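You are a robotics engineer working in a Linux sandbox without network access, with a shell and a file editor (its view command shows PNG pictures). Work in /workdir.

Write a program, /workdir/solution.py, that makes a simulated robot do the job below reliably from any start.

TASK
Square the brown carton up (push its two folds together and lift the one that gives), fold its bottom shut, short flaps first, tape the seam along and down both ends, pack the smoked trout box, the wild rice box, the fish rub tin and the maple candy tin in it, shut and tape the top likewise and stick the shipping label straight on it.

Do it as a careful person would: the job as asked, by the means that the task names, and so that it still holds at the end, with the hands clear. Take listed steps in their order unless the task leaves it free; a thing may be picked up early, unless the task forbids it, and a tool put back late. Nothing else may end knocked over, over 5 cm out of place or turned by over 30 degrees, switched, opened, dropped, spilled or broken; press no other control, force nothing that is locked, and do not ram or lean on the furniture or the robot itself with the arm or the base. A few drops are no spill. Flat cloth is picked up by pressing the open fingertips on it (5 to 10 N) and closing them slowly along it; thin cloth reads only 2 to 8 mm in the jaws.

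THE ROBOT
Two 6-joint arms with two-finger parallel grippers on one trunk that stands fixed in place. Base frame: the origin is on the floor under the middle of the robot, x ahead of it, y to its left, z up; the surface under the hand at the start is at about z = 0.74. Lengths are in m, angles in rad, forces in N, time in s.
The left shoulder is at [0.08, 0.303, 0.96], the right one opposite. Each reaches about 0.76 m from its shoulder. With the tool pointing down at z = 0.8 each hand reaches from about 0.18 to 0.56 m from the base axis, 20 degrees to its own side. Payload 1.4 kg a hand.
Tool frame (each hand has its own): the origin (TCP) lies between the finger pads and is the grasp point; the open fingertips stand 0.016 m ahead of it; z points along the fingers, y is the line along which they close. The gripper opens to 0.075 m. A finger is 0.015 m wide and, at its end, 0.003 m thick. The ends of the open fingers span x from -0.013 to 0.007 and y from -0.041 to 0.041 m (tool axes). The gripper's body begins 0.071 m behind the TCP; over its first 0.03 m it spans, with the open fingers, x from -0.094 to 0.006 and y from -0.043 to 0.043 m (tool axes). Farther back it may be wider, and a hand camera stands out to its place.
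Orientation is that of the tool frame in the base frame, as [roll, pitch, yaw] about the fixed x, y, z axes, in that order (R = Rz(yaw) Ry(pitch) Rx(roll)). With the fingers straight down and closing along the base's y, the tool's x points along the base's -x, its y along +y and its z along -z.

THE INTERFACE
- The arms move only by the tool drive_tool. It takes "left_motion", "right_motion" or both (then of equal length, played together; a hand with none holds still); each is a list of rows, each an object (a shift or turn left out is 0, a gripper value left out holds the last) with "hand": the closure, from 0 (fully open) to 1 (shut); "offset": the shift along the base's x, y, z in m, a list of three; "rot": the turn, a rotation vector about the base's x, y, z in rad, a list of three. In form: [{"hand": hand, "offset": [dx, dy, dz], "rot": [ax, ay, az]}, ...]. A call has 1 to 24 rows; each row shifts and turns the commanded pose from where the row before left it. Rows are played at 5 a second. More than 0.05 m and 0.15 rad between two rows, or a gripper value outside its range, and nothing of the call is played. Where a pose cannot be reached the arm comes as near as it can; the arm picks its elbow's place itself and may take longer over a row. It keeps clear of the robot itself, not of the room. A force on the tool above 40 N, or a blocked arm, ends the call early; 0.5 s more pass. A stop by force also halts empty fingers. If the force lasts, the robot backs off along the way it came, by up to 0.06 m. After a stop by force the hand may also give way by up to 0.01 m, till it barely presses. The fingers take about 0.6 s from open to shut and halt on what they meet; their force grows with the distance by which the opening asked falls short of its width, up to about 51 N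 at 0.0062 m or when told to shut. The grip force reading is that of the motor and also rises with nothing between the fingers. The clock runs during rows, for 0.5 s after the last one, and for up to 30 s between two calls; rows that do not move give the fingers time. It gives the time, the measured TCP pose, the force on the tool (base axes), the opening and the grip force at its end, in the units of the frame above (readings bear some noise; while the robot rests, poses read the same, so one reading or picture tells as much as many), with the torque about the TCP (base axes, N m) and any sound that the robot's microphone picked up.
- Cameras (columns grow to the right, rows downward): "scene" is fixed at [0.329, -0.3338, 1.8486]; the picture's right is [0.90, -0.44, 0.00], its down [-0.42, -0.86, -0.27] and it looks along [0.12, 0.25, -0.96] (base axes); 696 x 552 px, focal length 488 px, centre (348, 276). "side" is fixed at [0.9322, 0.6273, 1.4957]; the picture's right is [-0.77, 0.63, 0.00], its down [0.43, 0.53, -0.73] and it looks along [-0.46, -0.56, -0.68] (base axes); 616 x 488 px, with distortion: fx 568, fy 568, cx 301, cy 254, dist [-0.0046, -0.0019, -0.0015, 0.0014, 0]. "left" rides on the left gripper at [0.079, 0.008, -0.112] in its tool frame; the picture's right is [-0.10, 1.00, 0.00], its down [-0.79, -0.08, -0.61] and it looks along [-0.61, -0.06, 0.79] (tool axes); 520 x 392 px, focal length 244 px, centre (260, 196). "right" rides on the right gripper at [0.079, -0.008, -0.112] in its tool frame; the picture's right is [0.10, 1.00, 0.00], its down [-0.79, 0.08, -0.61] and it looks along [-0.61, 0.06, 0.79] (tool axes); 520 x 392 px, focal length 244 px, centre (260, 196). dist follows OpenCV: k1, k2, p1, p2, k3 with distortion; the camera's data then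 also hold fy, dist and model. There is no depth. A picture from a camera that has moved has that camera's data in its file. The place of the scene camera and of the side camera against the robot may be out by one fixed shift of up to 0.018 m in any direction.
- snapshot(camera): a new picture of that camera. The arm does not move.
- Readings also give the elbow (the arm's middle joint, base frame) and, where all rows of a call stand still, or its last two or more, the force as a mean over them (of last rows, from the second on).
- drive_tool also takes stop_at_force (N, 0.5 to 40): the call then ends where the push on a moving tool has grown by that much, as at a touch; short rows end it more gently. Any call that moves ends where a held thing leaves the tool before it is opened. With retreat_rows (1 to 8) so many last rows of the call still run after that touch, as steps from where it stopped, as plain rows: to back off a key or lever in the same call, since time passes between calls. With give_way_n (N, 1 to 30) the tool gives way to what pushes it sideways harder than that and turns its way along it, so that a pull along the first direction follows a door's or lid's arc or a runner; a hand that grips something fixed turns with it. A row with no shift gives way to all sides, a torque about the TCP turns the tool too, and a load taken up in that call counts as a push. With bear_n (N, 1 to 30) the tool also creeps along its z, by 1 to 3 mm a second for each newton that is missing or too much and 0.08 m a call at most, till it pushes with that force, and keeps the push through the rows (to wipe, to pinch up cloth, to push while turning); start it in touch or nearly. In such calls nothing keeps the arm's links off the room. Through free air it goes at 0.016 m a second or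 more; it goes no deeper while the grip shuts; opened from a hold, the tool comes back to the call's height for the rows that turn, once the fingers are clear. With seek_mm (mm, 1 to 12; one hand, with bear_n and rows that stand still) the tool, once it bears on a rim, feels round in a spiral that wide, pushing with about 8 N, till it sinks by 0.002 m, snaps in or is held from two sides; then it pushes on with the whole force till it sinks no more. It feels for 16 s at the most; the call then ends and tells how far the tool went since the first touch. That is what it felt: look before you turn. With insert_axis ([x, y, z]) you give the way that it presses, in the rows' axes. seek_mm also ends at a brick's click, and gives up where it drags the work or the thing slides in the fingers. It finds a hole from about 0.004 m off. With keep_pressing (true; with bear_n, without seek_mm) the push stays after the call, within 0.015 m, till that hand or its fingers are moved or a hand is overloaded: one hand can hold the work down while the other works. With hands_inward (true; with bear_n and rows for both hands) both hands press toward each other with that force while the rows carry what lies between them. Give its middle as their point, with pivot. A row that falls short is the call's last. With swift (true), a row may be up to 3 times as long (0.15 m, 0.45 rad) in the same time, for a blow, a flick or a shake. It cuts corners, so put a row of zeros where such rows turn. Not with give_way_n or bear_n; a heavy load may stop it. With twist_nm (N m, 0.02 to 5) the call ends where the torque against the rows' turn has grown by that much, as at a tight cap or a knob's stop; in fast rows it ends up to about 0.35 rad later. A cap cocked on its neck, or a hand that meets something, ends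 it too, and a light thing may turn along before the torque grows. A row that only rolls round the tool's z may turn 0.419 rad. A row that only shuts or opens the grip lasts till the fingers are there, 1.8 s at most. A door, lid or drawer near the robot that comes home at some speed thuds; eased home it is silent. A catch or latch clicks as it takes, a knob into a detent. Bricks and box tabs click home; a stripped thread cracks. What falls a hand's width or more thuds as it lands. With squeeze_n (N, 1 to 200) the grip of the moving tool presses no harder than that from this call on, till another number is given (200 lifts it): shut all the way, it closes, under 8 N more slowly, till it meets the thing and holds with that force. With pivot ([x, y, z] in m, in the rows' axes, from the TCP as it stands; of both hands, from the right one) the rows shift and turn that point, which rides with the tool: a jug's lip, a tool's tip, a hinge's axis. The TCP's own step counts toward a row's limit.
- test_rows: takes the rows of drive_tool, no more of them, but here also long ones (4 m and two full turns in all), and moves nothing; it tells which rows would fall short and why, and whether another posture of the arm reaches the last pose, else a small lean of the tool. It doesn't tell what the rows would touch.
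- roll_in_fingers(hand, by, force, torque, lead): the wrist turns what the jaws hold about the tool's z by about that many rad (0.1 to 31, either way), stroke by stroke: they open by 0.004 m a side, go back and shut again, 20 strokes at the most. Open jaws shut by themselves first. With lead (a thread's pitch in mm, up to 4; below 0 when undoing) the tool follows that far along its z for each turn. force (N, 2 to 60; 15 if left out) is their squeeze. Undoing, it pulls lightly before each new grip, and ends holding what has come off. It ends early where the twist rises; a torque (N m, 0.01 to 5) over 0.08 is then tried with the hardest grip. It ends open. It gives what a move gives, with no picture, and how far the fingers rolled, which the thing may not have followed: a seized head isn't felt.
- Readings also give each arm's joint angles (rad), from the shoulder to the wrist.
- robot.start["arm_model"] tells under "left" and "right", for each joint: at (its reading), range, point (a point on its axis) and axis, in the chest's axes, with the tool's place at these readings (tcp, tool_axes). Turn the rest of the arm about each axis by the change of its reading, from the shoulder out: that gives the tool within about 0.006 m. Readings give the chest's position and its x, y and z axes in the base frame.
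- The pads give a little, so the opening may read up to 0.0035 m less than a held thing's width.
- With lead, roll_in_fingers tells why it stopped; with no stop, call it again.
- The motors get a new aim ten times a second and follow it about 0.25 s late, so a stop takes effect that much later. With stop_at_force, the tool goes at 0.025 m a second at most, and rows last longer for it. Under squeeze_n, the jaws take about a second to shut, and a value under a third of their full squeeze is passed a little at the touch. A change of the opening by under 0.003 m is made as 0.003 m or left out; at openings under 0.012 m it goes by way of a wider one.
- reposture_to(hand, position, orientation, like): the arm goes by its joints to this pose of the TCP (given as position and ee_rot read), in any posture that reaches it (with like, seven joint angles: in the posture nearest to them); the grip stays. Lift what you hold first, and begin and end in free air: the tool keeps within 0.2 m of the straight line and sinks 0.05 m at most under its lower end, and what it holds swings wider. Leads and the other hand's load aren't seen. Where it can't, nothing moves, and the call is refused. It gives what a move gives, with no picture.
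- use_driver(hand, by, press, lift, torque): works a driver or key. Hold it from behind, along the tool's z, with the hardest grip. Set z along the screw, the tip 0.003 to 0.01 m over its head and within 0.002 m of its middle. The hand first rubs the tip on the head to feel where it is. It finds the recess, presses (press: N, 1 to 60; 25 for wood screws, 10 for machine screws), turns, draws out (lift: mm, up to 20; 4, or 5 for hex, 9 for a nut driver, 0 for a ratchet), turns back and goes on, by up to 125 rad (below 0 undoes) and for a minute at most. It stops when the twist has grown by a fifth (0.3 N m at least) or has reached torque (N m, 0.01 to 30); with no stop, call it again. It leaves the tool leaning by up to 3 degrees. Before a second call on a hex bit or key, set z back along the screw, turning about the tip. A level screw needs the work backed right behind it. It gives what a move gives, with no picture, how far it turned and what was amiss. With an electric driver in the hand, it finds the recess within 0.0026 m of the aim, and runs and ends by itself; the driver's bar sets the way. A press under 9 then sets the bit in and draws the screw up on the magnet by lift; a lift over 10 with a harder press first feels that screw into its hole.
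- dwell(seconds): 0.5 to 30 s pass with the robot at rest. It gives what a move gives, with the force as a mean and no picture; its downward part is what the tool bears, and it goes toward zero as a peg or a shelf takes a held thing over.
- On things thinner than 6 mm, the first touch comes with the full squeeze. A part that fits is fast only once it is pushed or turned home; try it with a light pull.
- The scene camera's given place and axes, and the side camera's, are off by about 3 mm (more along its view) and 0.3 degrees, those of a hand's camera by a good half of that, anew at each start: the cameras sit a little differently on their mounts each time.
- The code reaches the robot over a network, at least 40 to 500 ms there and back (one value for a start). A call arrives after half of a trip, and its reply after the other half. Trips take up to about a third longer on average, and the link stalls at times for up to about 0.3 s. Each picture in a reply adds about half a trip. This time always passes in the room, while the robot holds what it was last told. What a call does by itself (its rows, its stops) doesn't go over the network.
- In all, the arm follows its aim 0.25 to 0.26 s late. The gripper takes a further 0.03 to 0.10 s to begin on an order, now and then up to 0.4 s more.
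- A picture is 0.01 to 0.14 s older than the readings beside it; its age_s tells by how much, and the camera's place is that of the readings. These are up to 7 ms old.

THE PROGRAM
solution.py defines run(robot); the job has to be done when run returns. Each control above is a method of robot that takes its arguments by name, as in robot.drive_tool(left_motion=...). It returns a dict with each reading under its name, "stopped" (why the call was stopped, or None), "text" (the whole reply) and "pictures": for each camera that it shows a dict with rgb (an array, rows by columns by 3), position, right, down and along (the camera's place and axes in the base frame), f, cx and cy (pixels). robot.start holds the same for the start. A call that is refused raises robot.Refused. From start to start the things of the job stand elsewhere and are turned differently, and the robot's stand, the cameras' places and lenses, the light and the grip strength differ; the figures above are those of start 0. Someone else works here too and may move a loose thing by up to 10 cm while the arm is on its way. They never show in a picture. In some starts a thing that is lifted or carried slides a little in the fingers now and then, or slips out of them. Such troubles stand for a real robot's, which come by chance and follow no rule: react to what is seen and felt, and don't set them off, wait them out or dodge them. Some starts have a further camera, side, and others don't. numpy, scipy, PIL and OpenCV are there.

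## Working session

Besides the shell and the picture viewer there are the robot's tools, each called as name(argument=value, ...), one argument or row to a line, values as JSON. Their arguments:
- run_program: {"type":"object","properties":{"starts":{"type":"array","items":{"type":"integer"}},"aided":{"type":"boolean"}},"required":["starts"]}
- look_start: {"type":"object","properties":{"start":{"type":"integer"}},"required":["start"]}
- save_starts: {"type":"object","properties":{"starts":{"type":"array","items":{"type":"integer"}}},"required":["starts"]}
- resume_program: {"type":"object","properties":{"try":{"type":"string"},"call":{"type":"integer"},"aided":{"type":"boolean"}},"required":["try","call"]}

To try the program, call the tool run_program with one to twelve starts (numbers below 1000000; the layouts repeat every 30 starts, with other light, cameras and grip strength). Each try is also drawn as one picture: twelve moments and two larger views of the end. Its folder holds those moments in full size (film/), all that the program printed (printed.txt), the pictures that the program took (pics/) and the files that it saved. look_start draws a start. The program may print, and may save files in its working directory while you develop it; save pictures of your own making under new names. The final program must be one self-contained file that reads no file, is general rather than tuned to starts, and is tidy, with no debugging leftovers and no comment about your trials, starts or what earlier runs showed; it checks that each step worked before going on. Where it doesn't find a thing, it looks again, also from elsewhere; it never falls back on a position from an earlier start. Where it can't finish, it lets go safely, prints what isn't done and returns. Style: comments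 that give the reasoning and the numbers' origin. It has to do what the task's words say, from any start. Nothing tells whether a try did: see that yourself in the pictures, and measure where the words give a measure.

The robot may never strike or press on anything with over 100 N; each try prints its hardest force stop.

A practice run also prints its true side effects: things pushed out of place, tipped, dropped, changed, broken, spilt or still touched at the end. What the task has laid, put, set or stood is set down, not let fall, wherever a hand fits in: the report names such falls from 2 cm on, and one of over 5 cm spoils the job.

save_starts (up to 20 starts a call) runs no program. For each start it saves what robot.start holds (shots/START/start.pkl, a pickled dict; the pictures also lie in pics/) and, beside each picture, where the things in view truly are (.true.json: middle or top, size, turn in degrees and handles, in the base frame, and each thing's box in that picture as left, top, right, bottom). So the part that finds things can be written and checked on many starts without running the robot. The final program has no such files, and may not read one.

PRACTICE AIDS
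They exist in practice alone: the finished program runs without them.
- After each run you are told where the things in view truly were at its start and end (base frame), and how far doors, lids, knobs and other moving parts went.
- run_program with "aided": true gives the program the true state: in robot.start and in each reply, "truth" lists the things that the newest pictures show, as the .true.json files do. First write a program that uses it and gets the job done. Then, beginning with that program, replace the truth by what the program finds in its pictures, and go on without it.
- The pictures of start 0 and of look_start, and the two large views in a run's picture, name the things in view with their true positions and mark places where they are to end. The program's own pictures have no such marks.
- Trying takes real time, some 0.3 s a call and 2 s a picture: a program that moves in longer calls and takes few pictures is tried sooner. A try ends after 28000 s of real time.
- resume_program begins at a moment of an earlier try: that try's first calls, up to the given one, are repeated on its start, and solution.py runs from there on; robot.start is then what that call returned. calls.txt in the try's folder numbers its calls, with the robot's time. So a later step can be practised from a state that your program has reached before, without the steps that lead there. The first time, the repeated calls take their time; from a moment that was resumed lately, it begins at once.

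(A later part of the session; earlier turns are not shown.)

View /workdir/v/a.png

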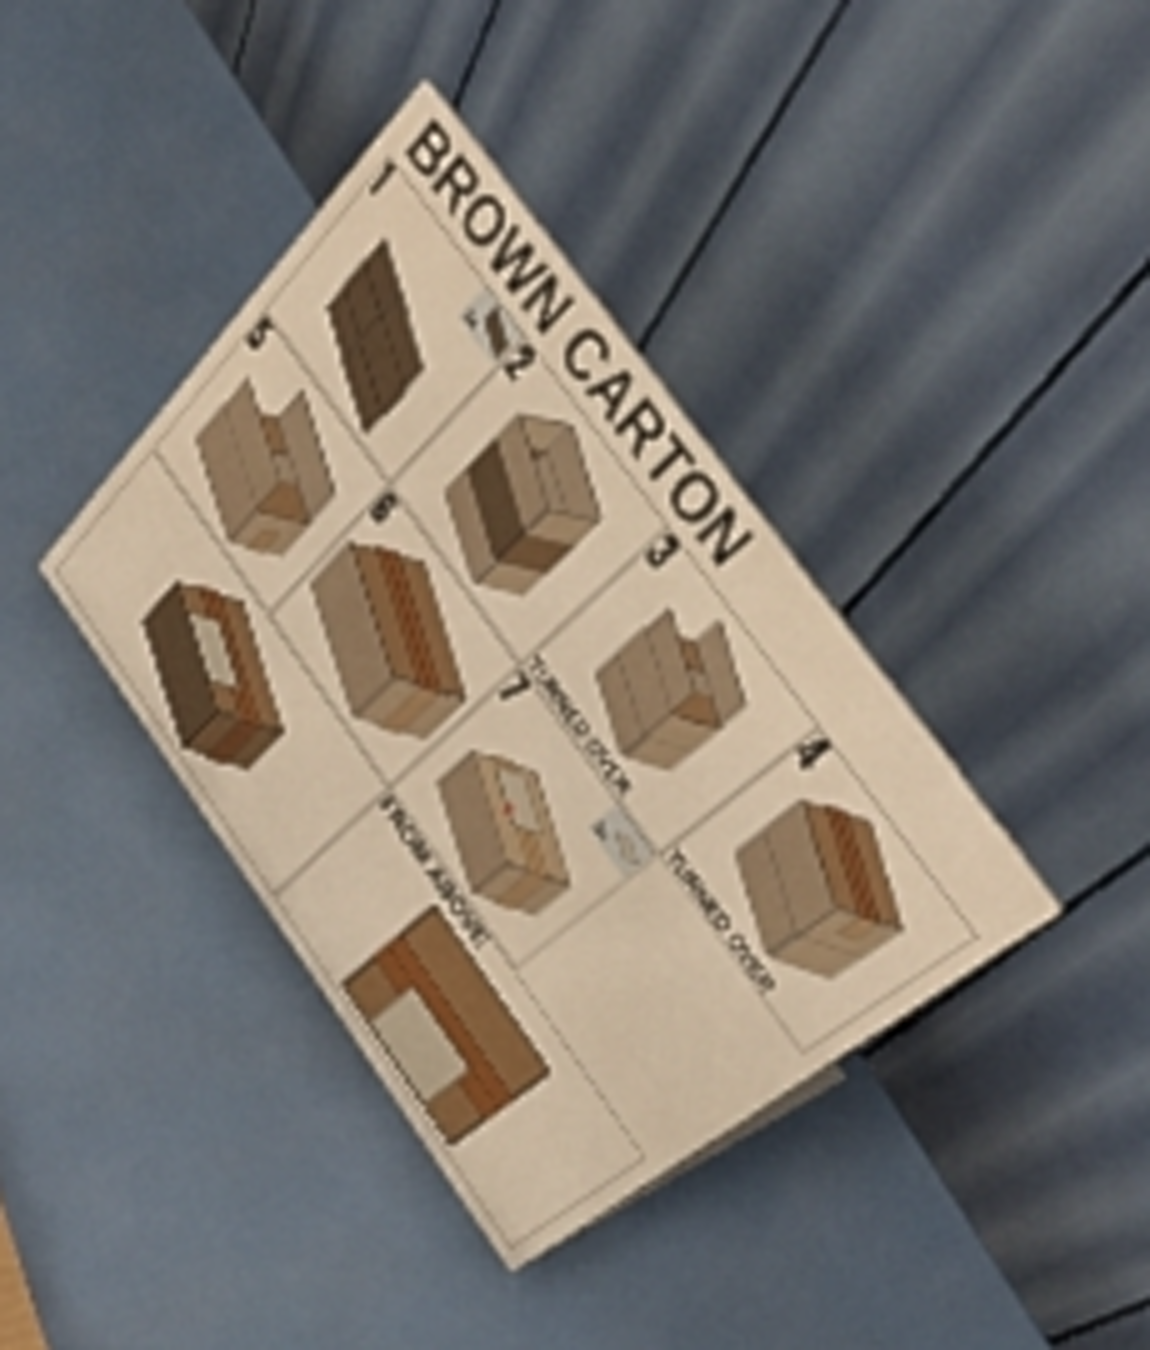

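View /workdir/v/b.png

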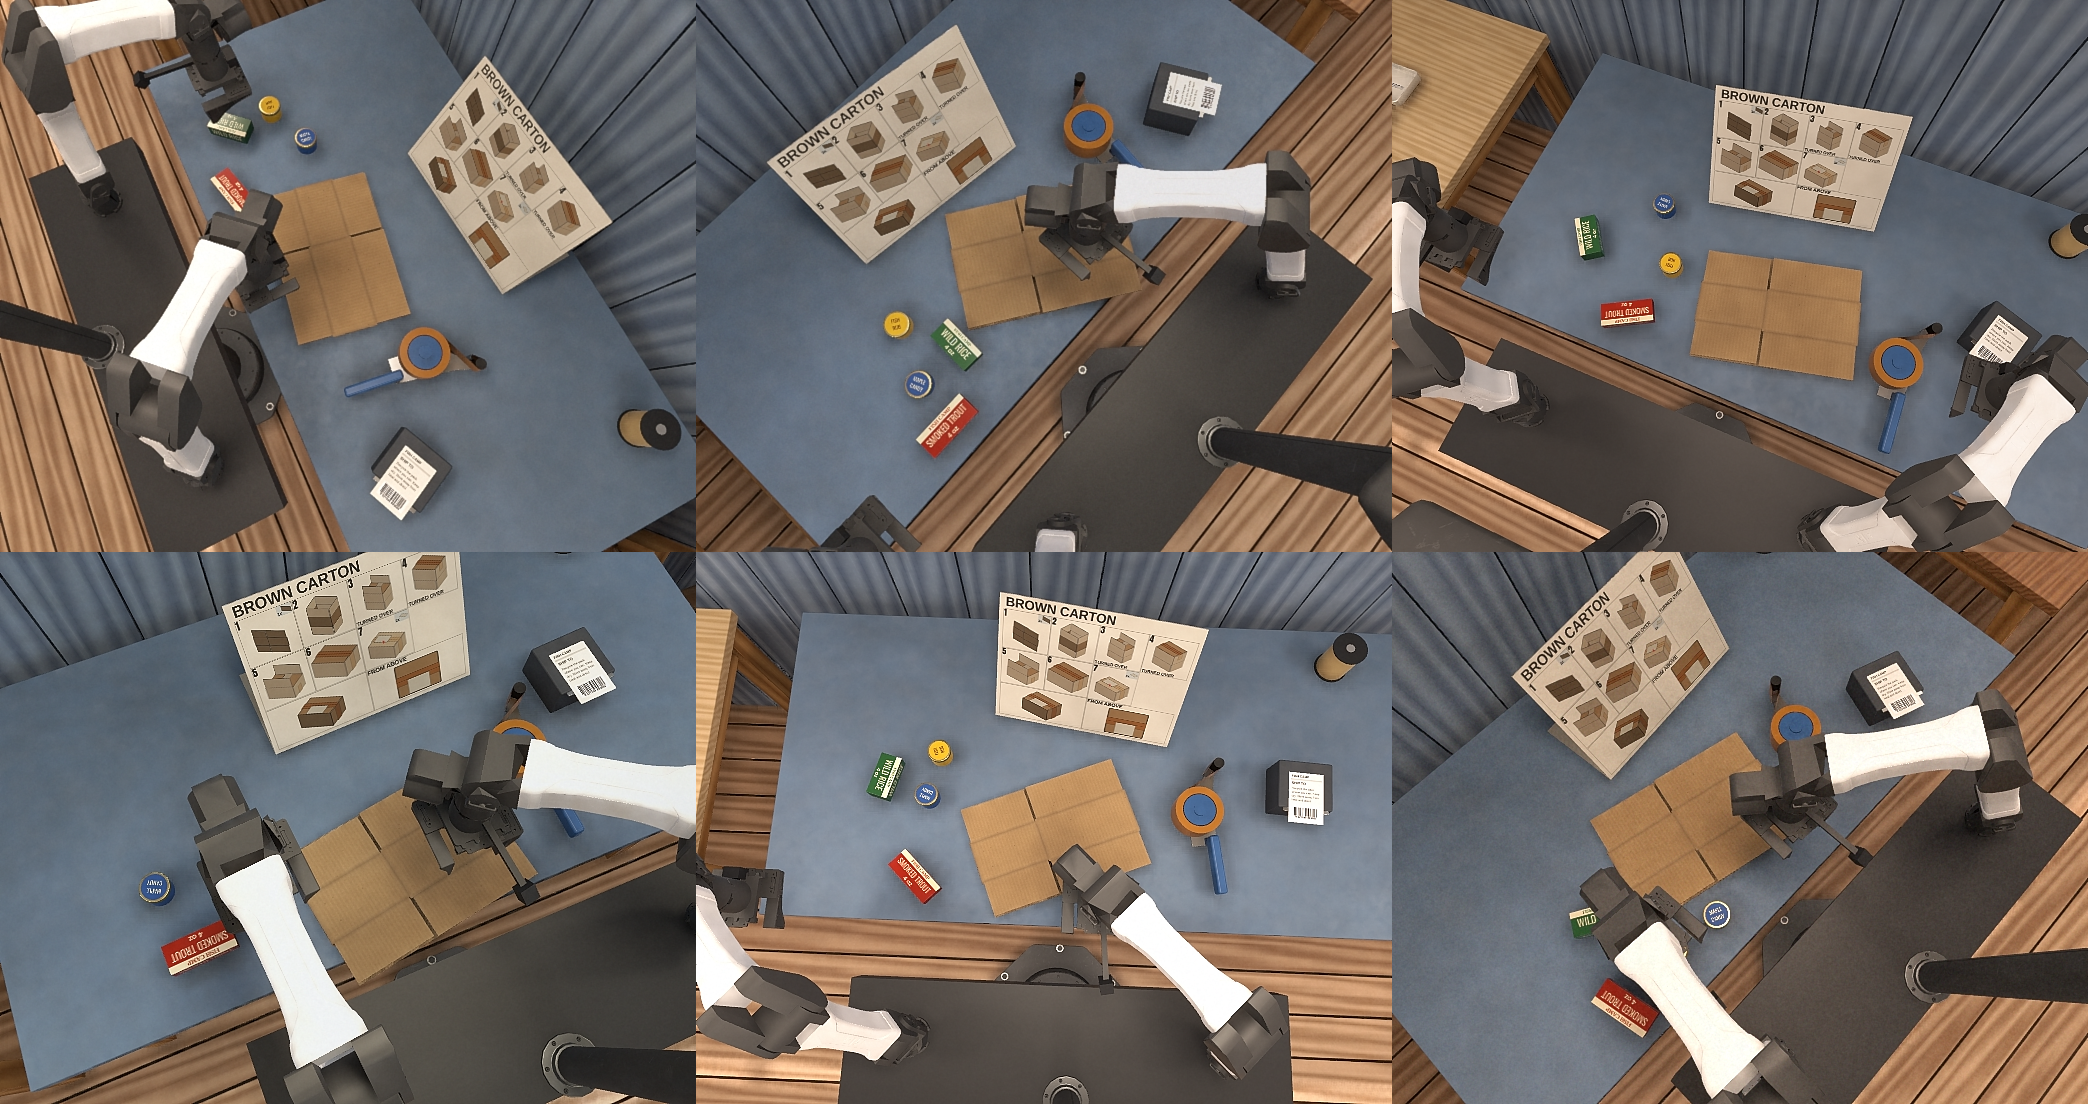

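View /workdir/v/c.png

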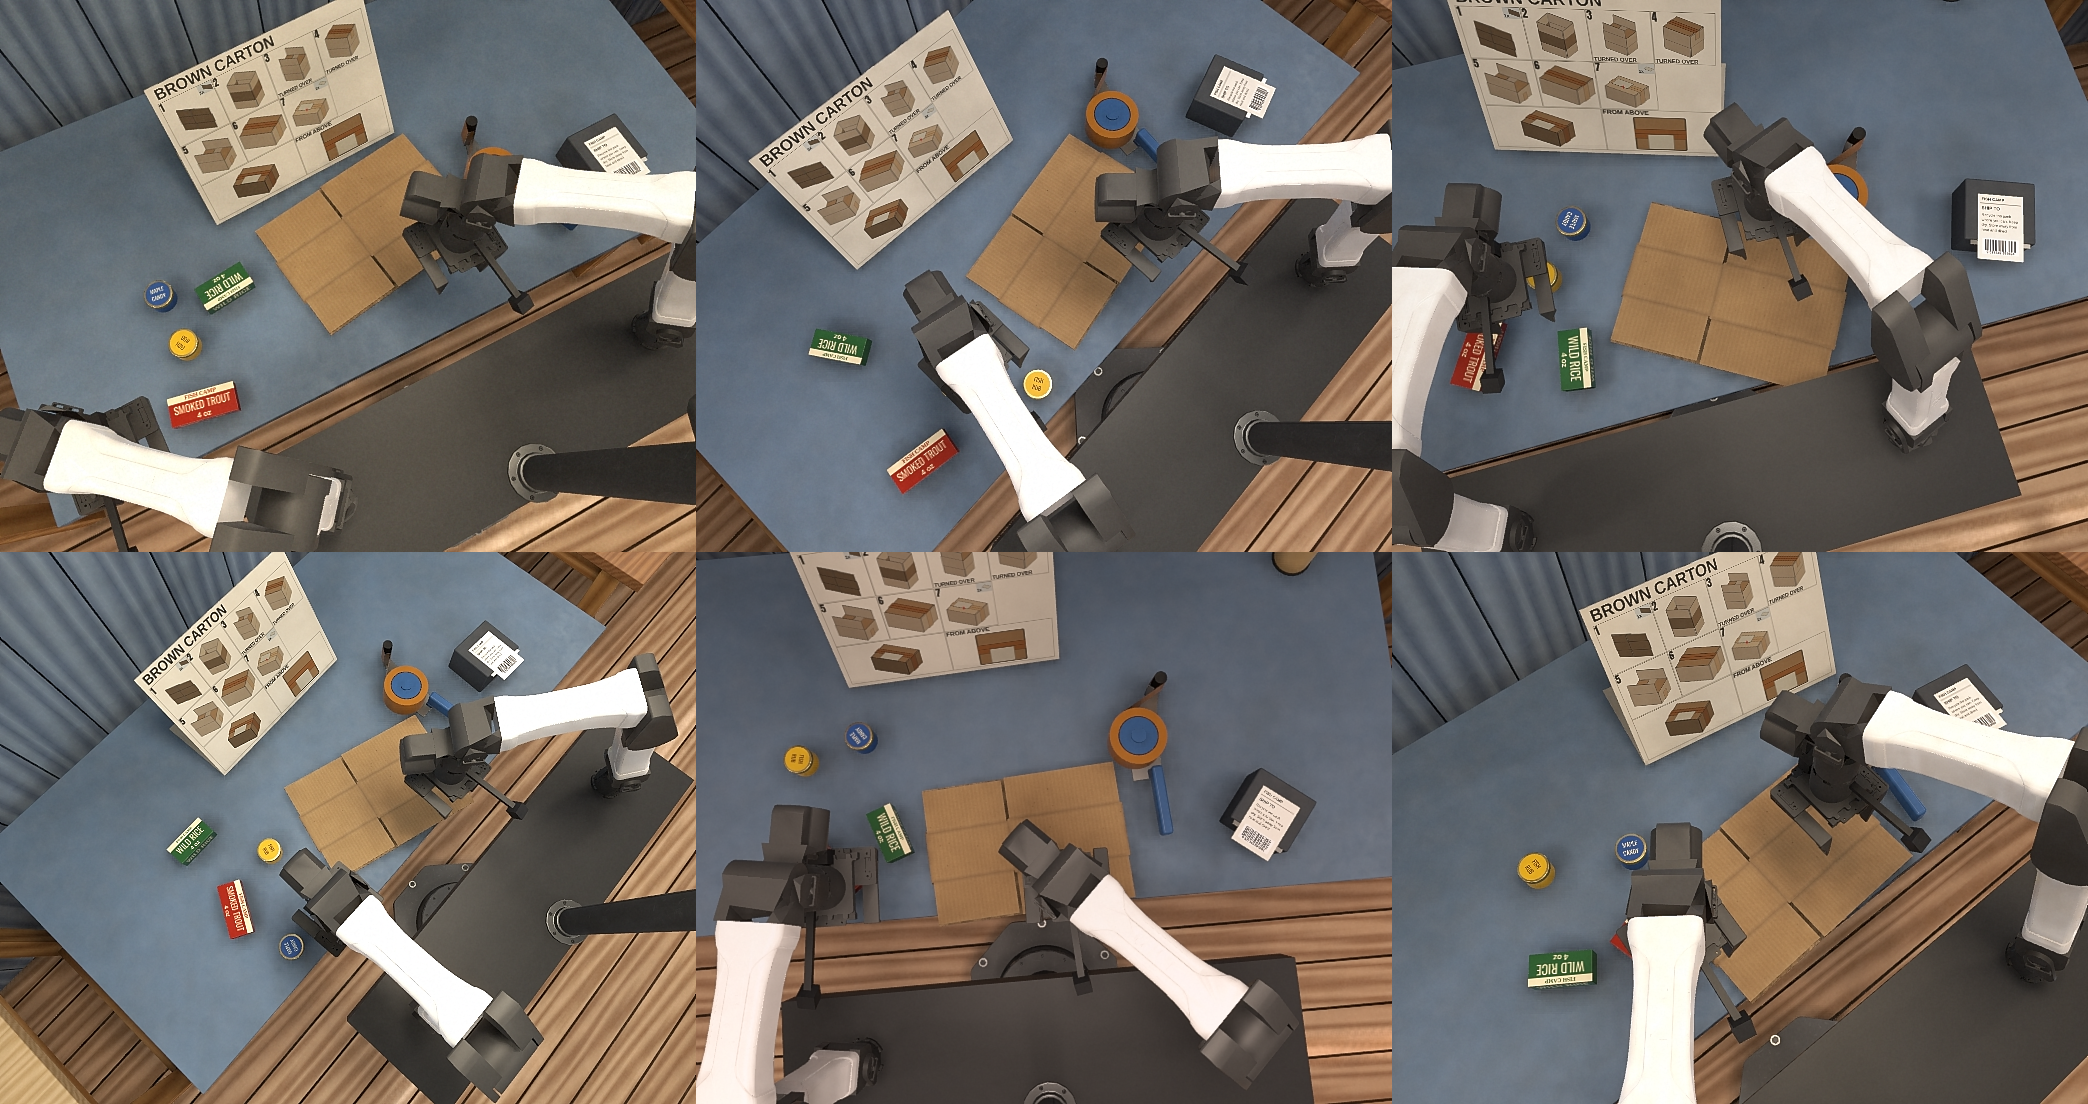

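save_starts(
  starts=[20,21,22,23,24,25,26,27,28,29],
)

```text
shots/20: start.pkl, pics/000_scene.true.json, pics/000_right.true.json, pics/000_left.true.json, pics/000_side.true.json
shots/21: start.pkl, pics/000_scene.true.json, pics/000_right.true.json, pics/000_left.true.json, pics/000_side.true.json
shots/22: start.pkl, pics/000_scene.true.json, pics/000_right.true.json, pics/000_left.true.json, pics/000_side.true.json
shots/23: start.pkl, pics/000_scene.true.json, pics/000_right.true.json, pics/000_left.true.json, pics/000_side.true.json
shots/24: start.pkl, pics/000_scene.true.json, pics/000_right.true.json, pics/000_left.true.json, pics/000_side.true.json
shots/25: start.pkl, pics/000_scene.true.json, pics/000_right.true.json, pics/000_left.true.json, pics/000_side.true.json
shots/26: start.pkl, pics/000_scene.true.json, pics/000_right.true.json, pics/000_left.true.json, pics/000_side.true.json
shots/27: start.pkl, pics/000_scene.true.json, pics/000_right.true.json, pics/000_left.true.json, pics/000_side.true.json
shots/28: start.pkl, pics/000_scene.true.json, pics/000_right.true.json, pics/000_left.true.json, pics/000_side.true.json
shots/29: start.pkl, pics/000_scene.true.json, pics/000_right.true.json, pics/000_left.true.json, pics/000_side.true.json
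```

```bash
cd /workdir; python3 -c "
import cv2,numpy as np
ims=[cv2.imread(f'shots/{i}/pics/000_side.png') for i in range(30)]
print([None if i is None else i.shape for i in ims])
ims=[cv2.resize(i,(616,488)) for i in ims if i is not None]
cv2.imwrite('v/b.png',np.vstack([np.hstack(ims[r*3:r*3+3]) for r in range(3)]))
"
python3 -c "
import json,glob,numpy as np
for i in range(30):
    d={}
    for f in glob.glob(f'/workdir/shots/{i}/pics/*.true.json'):
        for x in json.load(open(f))['things']: d[x['name']]=x
    g=lambda n:(d[n].get('centre',d[n].get('top'))[:2],d[n]['yaw']) if n in d else None
    print(i,g('brown carton'),g('blue tape gun'),g('shipping label'), [ (n,g(n)) for n in d if 'brown' not in n and n not in ('blue tape gun','shipping label','smoked trout box','wild rice box','fish rub tin','maple candy tin')])
    s=json.load(open(f'/workdir/shots/{i}/pics/000_side.json')); print('      side',s['position'],s['along'],s['f'])
"
```

```text
[(488, 616, 3), (488, 616, 3), (488, 616, 3), (488, 616, 3), (488, 616, 3), (488, 616, 3), (488, 616, 3), (488, 616, 3), (488, 616, 3), (488, 616, 3), (488, 616, 3), (488, 616, 3), (488, 616, 3), (488, 616, 3), (488, 616, 3), (488, 616, 3), (488, 616, 3), (488, 616, 3), (488, 616, 3), (488, 616, 3), (488, 616, 3), (488, 616, 3), (488, 616, 3), (488, 616, 3), (488, 616, 3), (488, 616, 3), (488, 616, 3), (488, 616, 3), (488, 616, 3), (488, 616, 3)]
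0 ([0.484, 0.089], -100.0) ([0.51, -0.295], -8.0) ([0.385, -0.496], -65.0) []
      side [0.9322, 0.6273, 1.4957] [-0.4635, -0.5641, -0.6833] 568.0
1 ([0.499, -0.005], -125.0) ([0.521, -0.344], -10.0) ([0.434, -0.541], -64.0) []
      side [0.7418, 0.7467, 1.4733] [-0.4004, -0.6547, -0.6411] 582.5
2 ([0.442, -0.006], -77.0) ([0.405, -0.379], 1.0) ([0.552, -0.555], -110.0) [('label feeder', ([0.577, -0.564], -110.0))]
      side [-0.0611, 0.5828, 2.0192] [0.3418, -0.396, -0.8522] 652.2
3 ([0.33, 0.155], -81.0) ([0.43, -0.203], 1.0) ([0.55, -0.364], -86.0) []
      side [0.8148, 0.4471, 1.6929] [-0.4265, -0.3263, -0.8436] 497.9
4 ([0.456, 0.113], -69.0) None ([0.581, -0.513], -94.0) []
      side [1.0548, 0.6483, 1.4888] [-0.5912, -0.4776, -0.6499] 466.5
5 None ([0.431, -0.237], 3.0) ([0.365, -0.429], -109.0) []
      side [0.2237, -0.795, 1.4209] [0.2723, 0.7293, -0.6276] 531.4
6 ([0.468, 0.098], -81.0) ([0.432, -0.274], 22.0) ([0.374, -0.471], -88.0) []
      side [1.0338, 0.5432, 1.4731] [-0.6581, -0.3966, -0.64] 516.9
7 ([0.429, 0.0], -81.0) None ([0.381, -0.528], -74.0) []
      side [0.9858, 0.5494, 1.4803] [-0.5708, -0.4617, -0.679] 570.7
8 ([0.382, -0.035], -119.0) ([0.424, -0.328], -6.0) ([0.325, -0.566], -110.0) []
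      side [0.903, -1.158, 1.5555] [-0.3675, 0.7547, -0.5434] 665.0
9 None None ([0.437, -0.427], -93.0) []
      side [0.7471, -0.602, 1.5735] [-0.2753, 0.5955, -0.7547] 441.9
10 ([0.398, 0.083], -86.0) ([0.547, -0.233], 3.0) ([0.397, -0.43], -128.0) []
      side [0.6767, 0.6076, 1.578] [-0.1847, -0.5345, -0.8248] 497.0
11 ([0.405, -0.051], -86.0) None ([0.423, -0.573], -98.0) []
      side [1.1568, -0.1345, 1.4535] [-0.7882, -0.0301, -0.6146] 509.4
12 ([0.43, 0.05], -90.0) None ([0.435, -0.48], -90.0) []
      side [0.2048, -0.8634, 1.3732] [0.2376, 0.7838, -0.5737] 595.6
13 ([0.312, 0.102], -63.0) ([0.415, -0.248], 3.0) ([0.328, -0.447], -62.0) []
      side [0.8937, 0.0741, 1.6882] [-0.5718, -0.0757, -0.8169] 506.1
14 ([0.477, 0.002], -85.0) ([0.554, -0.342], -1.0) ([0.649, -0.559], -86.0) []
      side [0.1112, 0.5058, 1.7005] [0.3492, -0.5167, -0.7817] 645.8
15 None ([0.474, -0.266], 10.0) ([0.572, -0.449], -114.0) []
      side [0.3505, -0.7633, 1.5449] [0.1444, 0.6949, -0.7045] 485.6
16 ([0.38, 0.1], -90.0) ([0.379, -0.27], 0.0) ([0.385, -0.43], -90.0) [('label feeder', ([0.411, -0.43], -90.0))]
      side [0.2243, 0.8158, 1.3777] [0.135, -0.7534, -0.6435] 593.3
17 ([0.48, 0.0], -90.0) None ([0.485, -0.53], -90.0) []
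      side [0.3268, -0.8148, 1.4964] [0.1482, 0.6968, -0.7018] 479.1
18 ([0.497, -0.032], -91.0) ([0.452, -0.397], 9.0) ([0.367, -0.617], -50.0) []
      side [-0.0076, 0.3458, 1.7133] [0.3828, -0.3878, -0.8385] 665.0
19 ([0.298, 0.118], -74.0) ([0.369, -0.238], -6.0) ([0.459, -0.416], -112.0) []
      side [0.8996, 0.3602, 1.5744] [-0.5597, -0.3469, -0.7526] 520.3
20 ([0.41, 0.003], -60.0) ([0.532, -0.341], -1.0) ([0.352, -0.522], -109.0) [('label feeder', ([0.377, -0.53], -109.0))]
      side [0.8557, 0.6285, 1.5005] [-0.4271, -0.5836, -0.6906] 578.6
21 ([0.421, 0.097], 12.0) ([0.527, -0.189], 24.0) ([0.437, -0.432], -69.0) []
      side [0.1172, 0.7492, 1.5506] [0.3244, -0.5666, -0.7574] 600.9
22 ([0.485, 0.127], -174.0) None ([0.385, -0.38], -90.0) []
      side [0.8338, -0.5914, 1.4634] [-0.452, 0.6075, -0.6532] 564.6
23 ([0.488, 0.127], -82.0) ([0.422, -0.255], -23.0) ([0.354, -0.459], -85.0) []
      side [0.145, -0.9748, 1.735] [0.2539, 0.6864, -0.6814] 626.4
24 ([0.363, 0.12], -88.0) ([0.442, -0.299], 6.0) ([0.364, -0.497], -57.0) []
      side [-0.0, 0.8674, 1.7011] [0.331, -0.622, -0.7096] 665.0
25 ([0.43, 0.041], -98.0) ([0.406, -0.326], -1.0) ([0.417, -0.528], -64.0) []
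      side [0.9487, 0.4353, 1.4737] [-0.5394, -0.4854, -0.688] 574.8
26 ([0.552, 0.157], -94.0) ([0.479, -0.22], 0.0) ([0.485, -0.38], -90.0) []
      side [0.6832, 0.7269, 1.5389] [-0.2259, -0.5865, -0.7778] 560.9
27 ([0.422, 0.105], -82.0) None ([0.515, -0.453], -113.0) []
      side [0.3052, -0.6368, 1.6222] [0.1657, 0.572, -0.8034] 473.4
28 ([0.493, -0.05], -88.0) ([0.45, -0.386], 0.0) ([0.574, -0.583], -114.0) []
      side [0.231, 0.7856, 1.9494] [0.1951, -0.5868, -0.7859] 665.0
29 ([0.53, 0.15], -90.0) ([0.529, -0.22], 0.0) ([0.535, -0.38], -90.0) []
      side [1.0854, 0.6261, 1.4123] [-0.5974, -0.5113, -0.6178] 563.0
```

View /workdir/v/b.png

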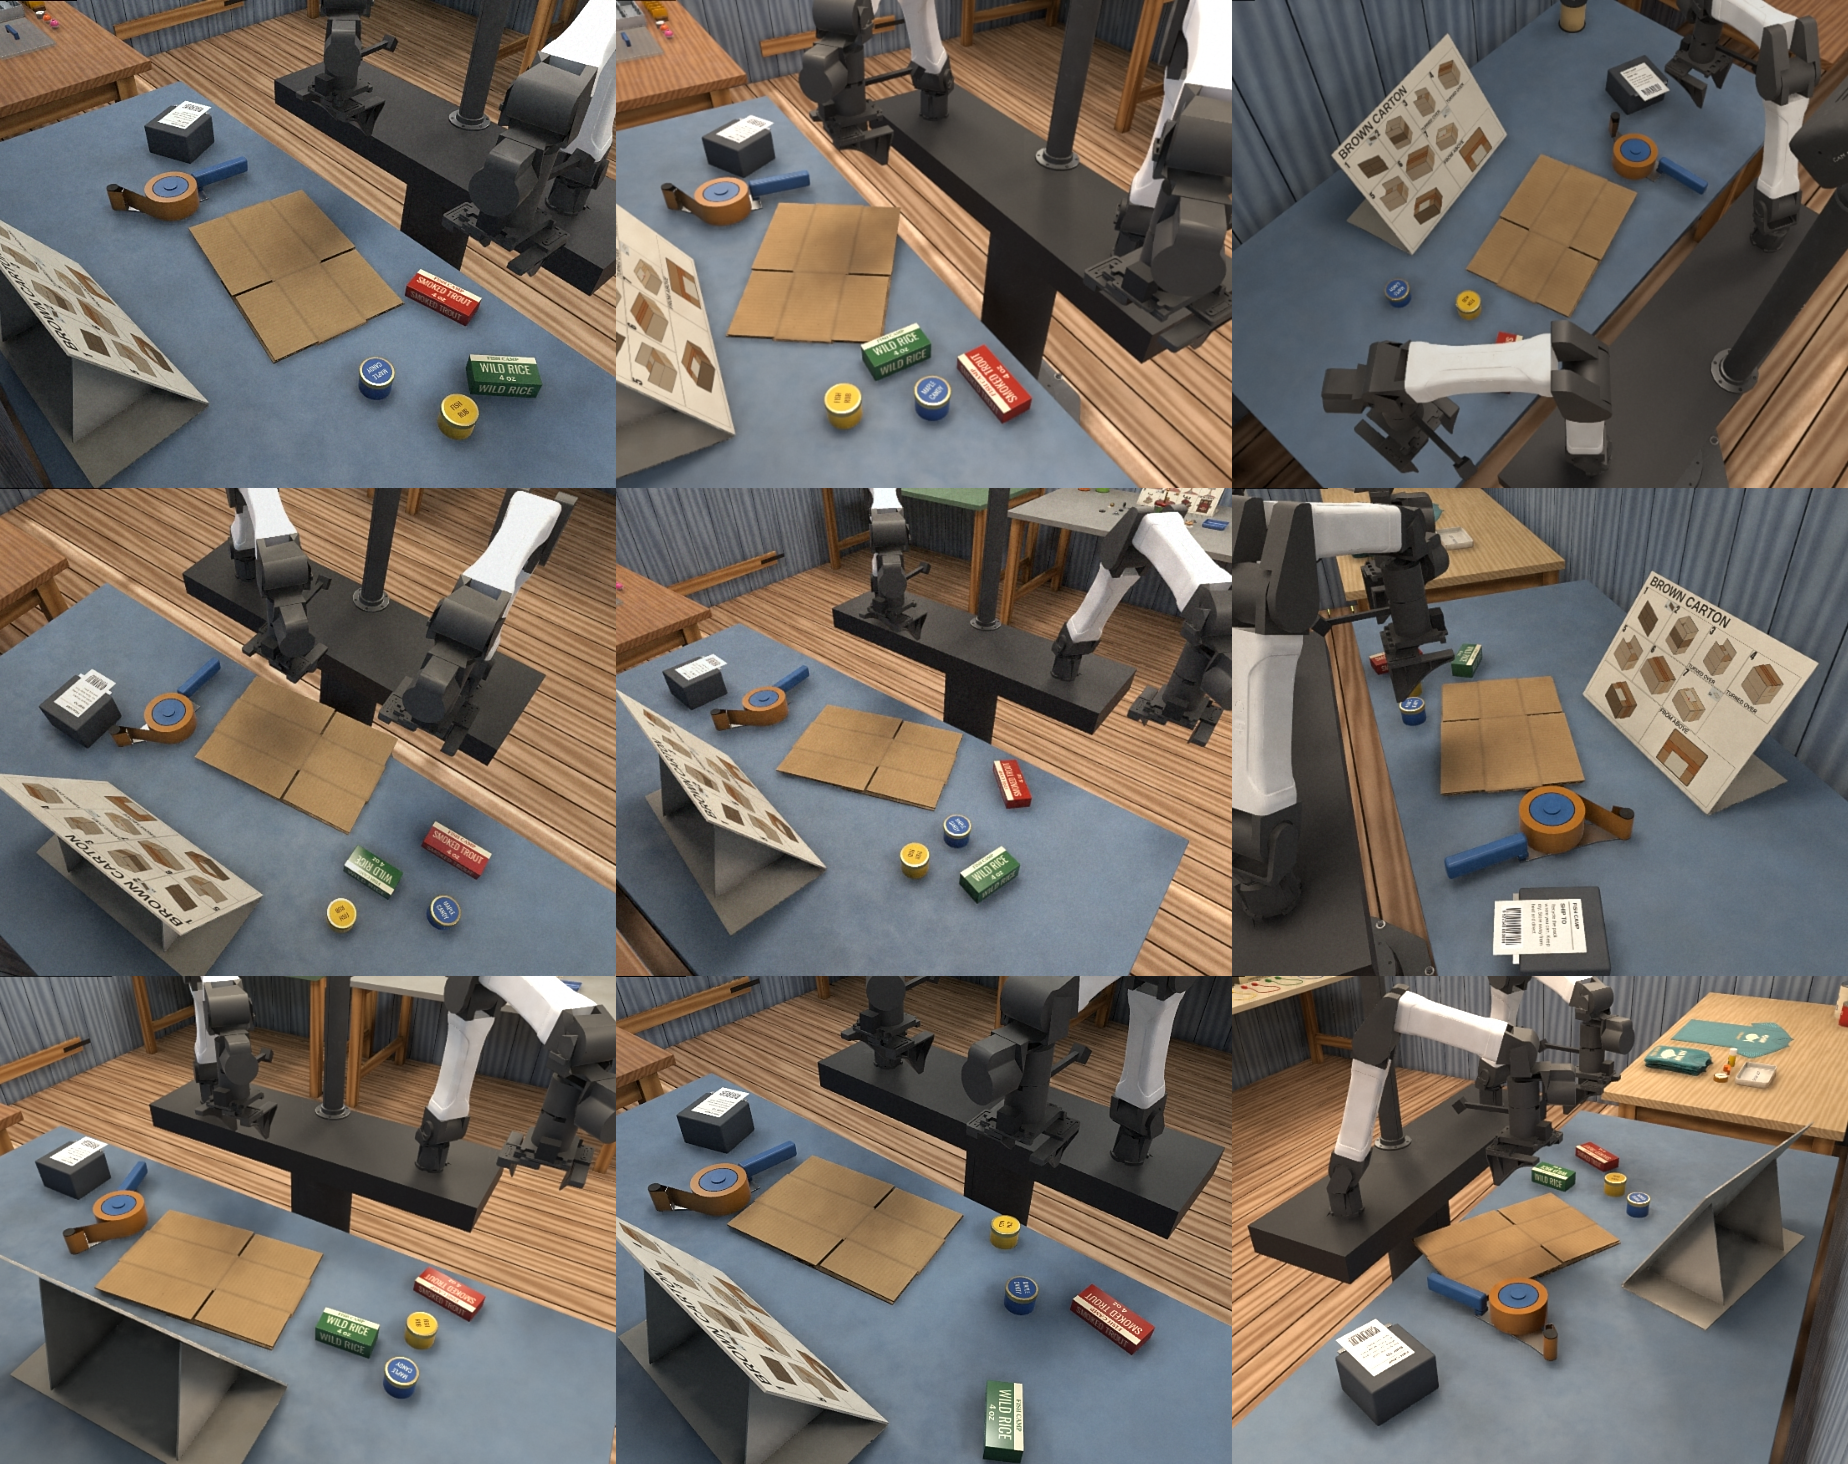

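```bash
cd /workdir; cat > cam.py <<'E'
import numpy as np, cv2, json
def loadpic(path):
    c=json.load(open(path.replace('.png','.json')))
    c={k:(np.array(v) if isinstance(v,list) else v) for k,v in c.items()}
    c['rgb']=cv2.imread(path)[:,:,::-1].copy()
    return c
def project(c,P):
    P=np.asarray(P,float)
    d=P-c['position']
    z=d@c['along']; x=d@c['right']/z; y=d@c['down']/z
    if 'dist' in c:
        k1,k2,p1,p2,k3=c['dist']; r2=x*x+y*y; k=1+k1*r2+k2*r2*r2+k3*r2**3
        x,y=x*k+2*p1*x*y+p2*(r2+2*x*x), y*k+p1*(r2+2*y*y)+2*p2*x*y
    return np.stack([c['cx']+c['f']*x,c['cy']+c.get('fy',c['f'])*y],-1)
def ortho(c,z,x0=0.1,x1=0.9,y0=-0.7,y1=0.7,res=0.002):
    xs=np.arange(x1,x0,-res); ys=np.arange(y1,y0,-res)
    X,Y=np.meshgrid(xs,ys,indexing='ij')
    uv=project(c,np.stack([X,Y,np.full_like(X,z)],-1)).astype(np.float32)
    return cv2.remap(c['rgb'],uv[...,0]-.5,uv[...,1]-.5,cv2.INTER_CUBIC)
E
python3 -c "
from cam import *
ims=[]
for i in range(30):
    im=ortho(loadpic(f'shots/{i}/pics/000_scene.png'),0.745,x0=0.05,x1=0.95,res=0.0035)[:,:,::-1].copy()
    cv2.putText(im,str(i),(5,25),0,0.8,(0,255,255),2); ims.append(im)
cv2.imwrite('v/b.png',np.vstack([np.hstack(ims[r*5:r*5+5]) for r in range(6)]))
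"
```

```text
(no output)
```

View /workdir/v/b.png

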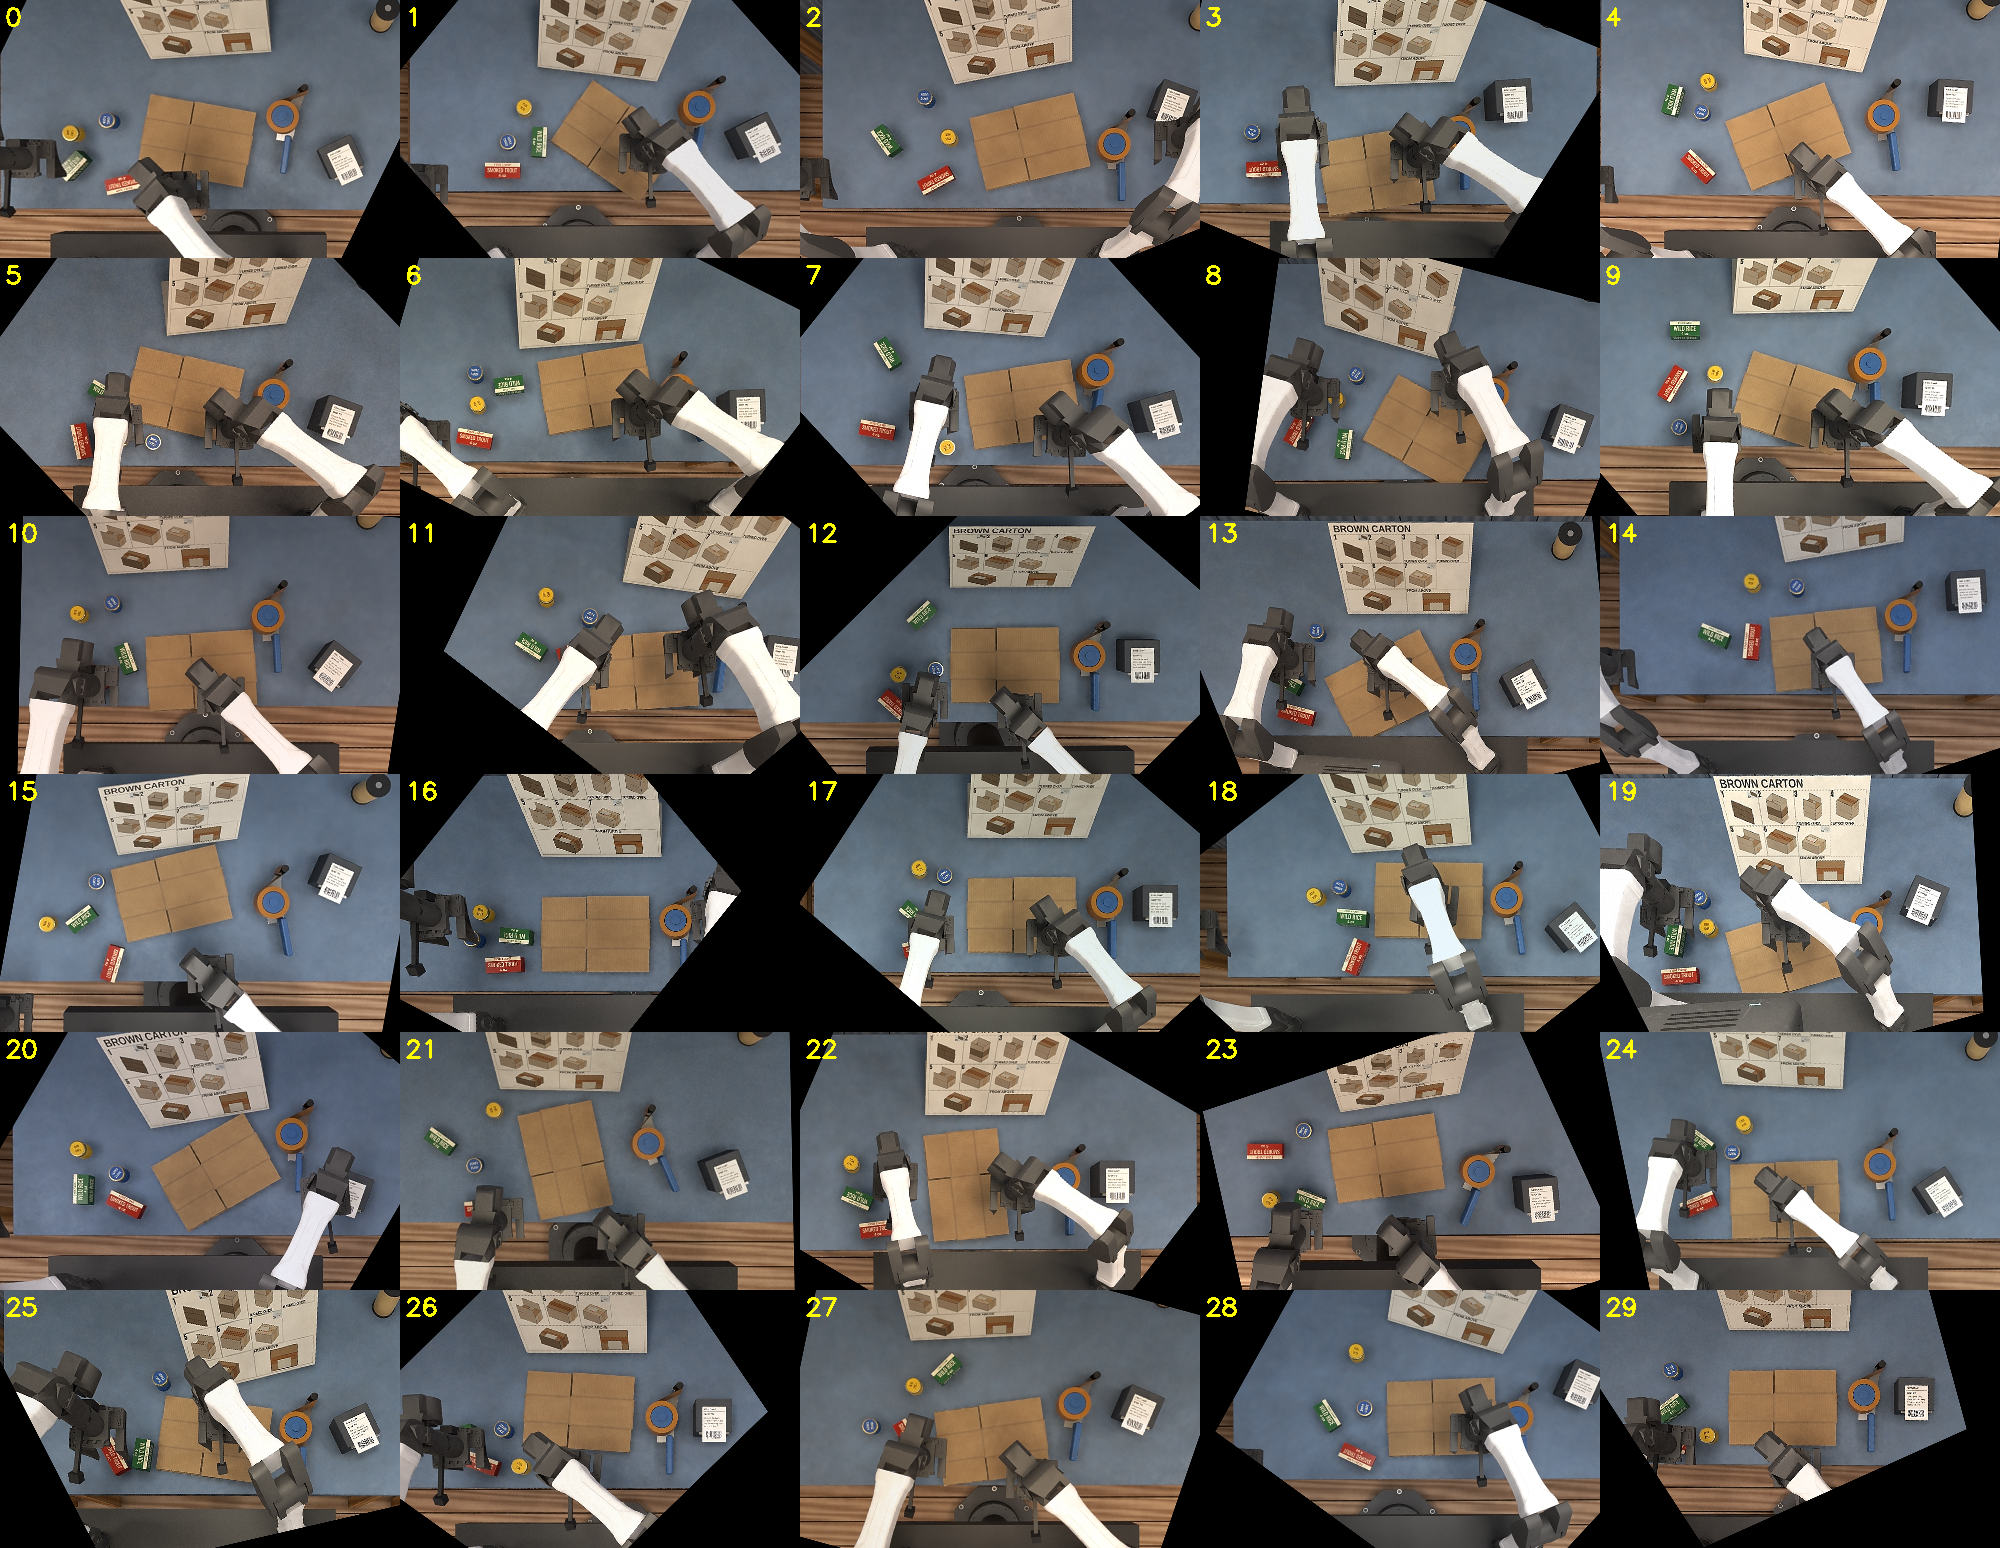

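```bash
cd /workdir; cat > solution.py <<'E'
import numpy as np, time, os, sys
from scipy.spatial.transform import Rotation as Rot
def run(robot):
    print(os.getcwd(), os.listdir('.'), sys.path, os.path.exists('/workdir/cam.py'), os.cpu_count())
    print([m for m in dir(robot) if not m.startswith('_')])
    print(robot.start.keys())
    def show(r):
        print({k:v for k,v in r.items() if k not in('pictures','truth','text')}, list(r.get('pictures',{})), 'truth' in r)
        print(r['text'])
    t=time.time()
    r=robot.drive_tool(right_motion=[{"offset":[0.01,-0.03,0.0]}]*8); show(r); print('real',time.time()-t)
    for i in range(3):
        t=time.time()
        r=robot.drive_tool(right_motion=[{"offset":[0.0,0.0,0.0]}]*2); print(r['time'],r['right_position'],r['right_ee_rot'],time.time()-t)
    for i in range(5):
        r=robot.drive_tool(right_motion=[{"offset":[0.0,0.0,0.002]}]*1); print(r['time'],r['right_position'],r['right_ee_rot'],r['right_contact_force'])
    for i in range(5):
        r=robot.drive_tool(right_motion=[{"offset":[0.0,0.0,-0.002]}]*1); print(r['time'],r['right_position'],r['right_ee_rot'],r['right_contact_force'])
    t=time.time();r=robot.snapshot(camera='right'); show(r); print('real',time.time()-t)
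    r=robot.test_rows(right_motion=[{"offset":[0.5,0,0]}]); print(r)
    t=time.time();r=robot.dwell(seconds=10); show(r); print('real',time.time()-t)
    r=robot.drive_tool(right_motion=[{"offset":[0.01,0.0,-0.015]}]*4); show(r)
    r=robot.snapshot(camera='right'); print(r['truth'])
    r=robot.snapshot(camera='scene')
E
```

```text
(no output)
```

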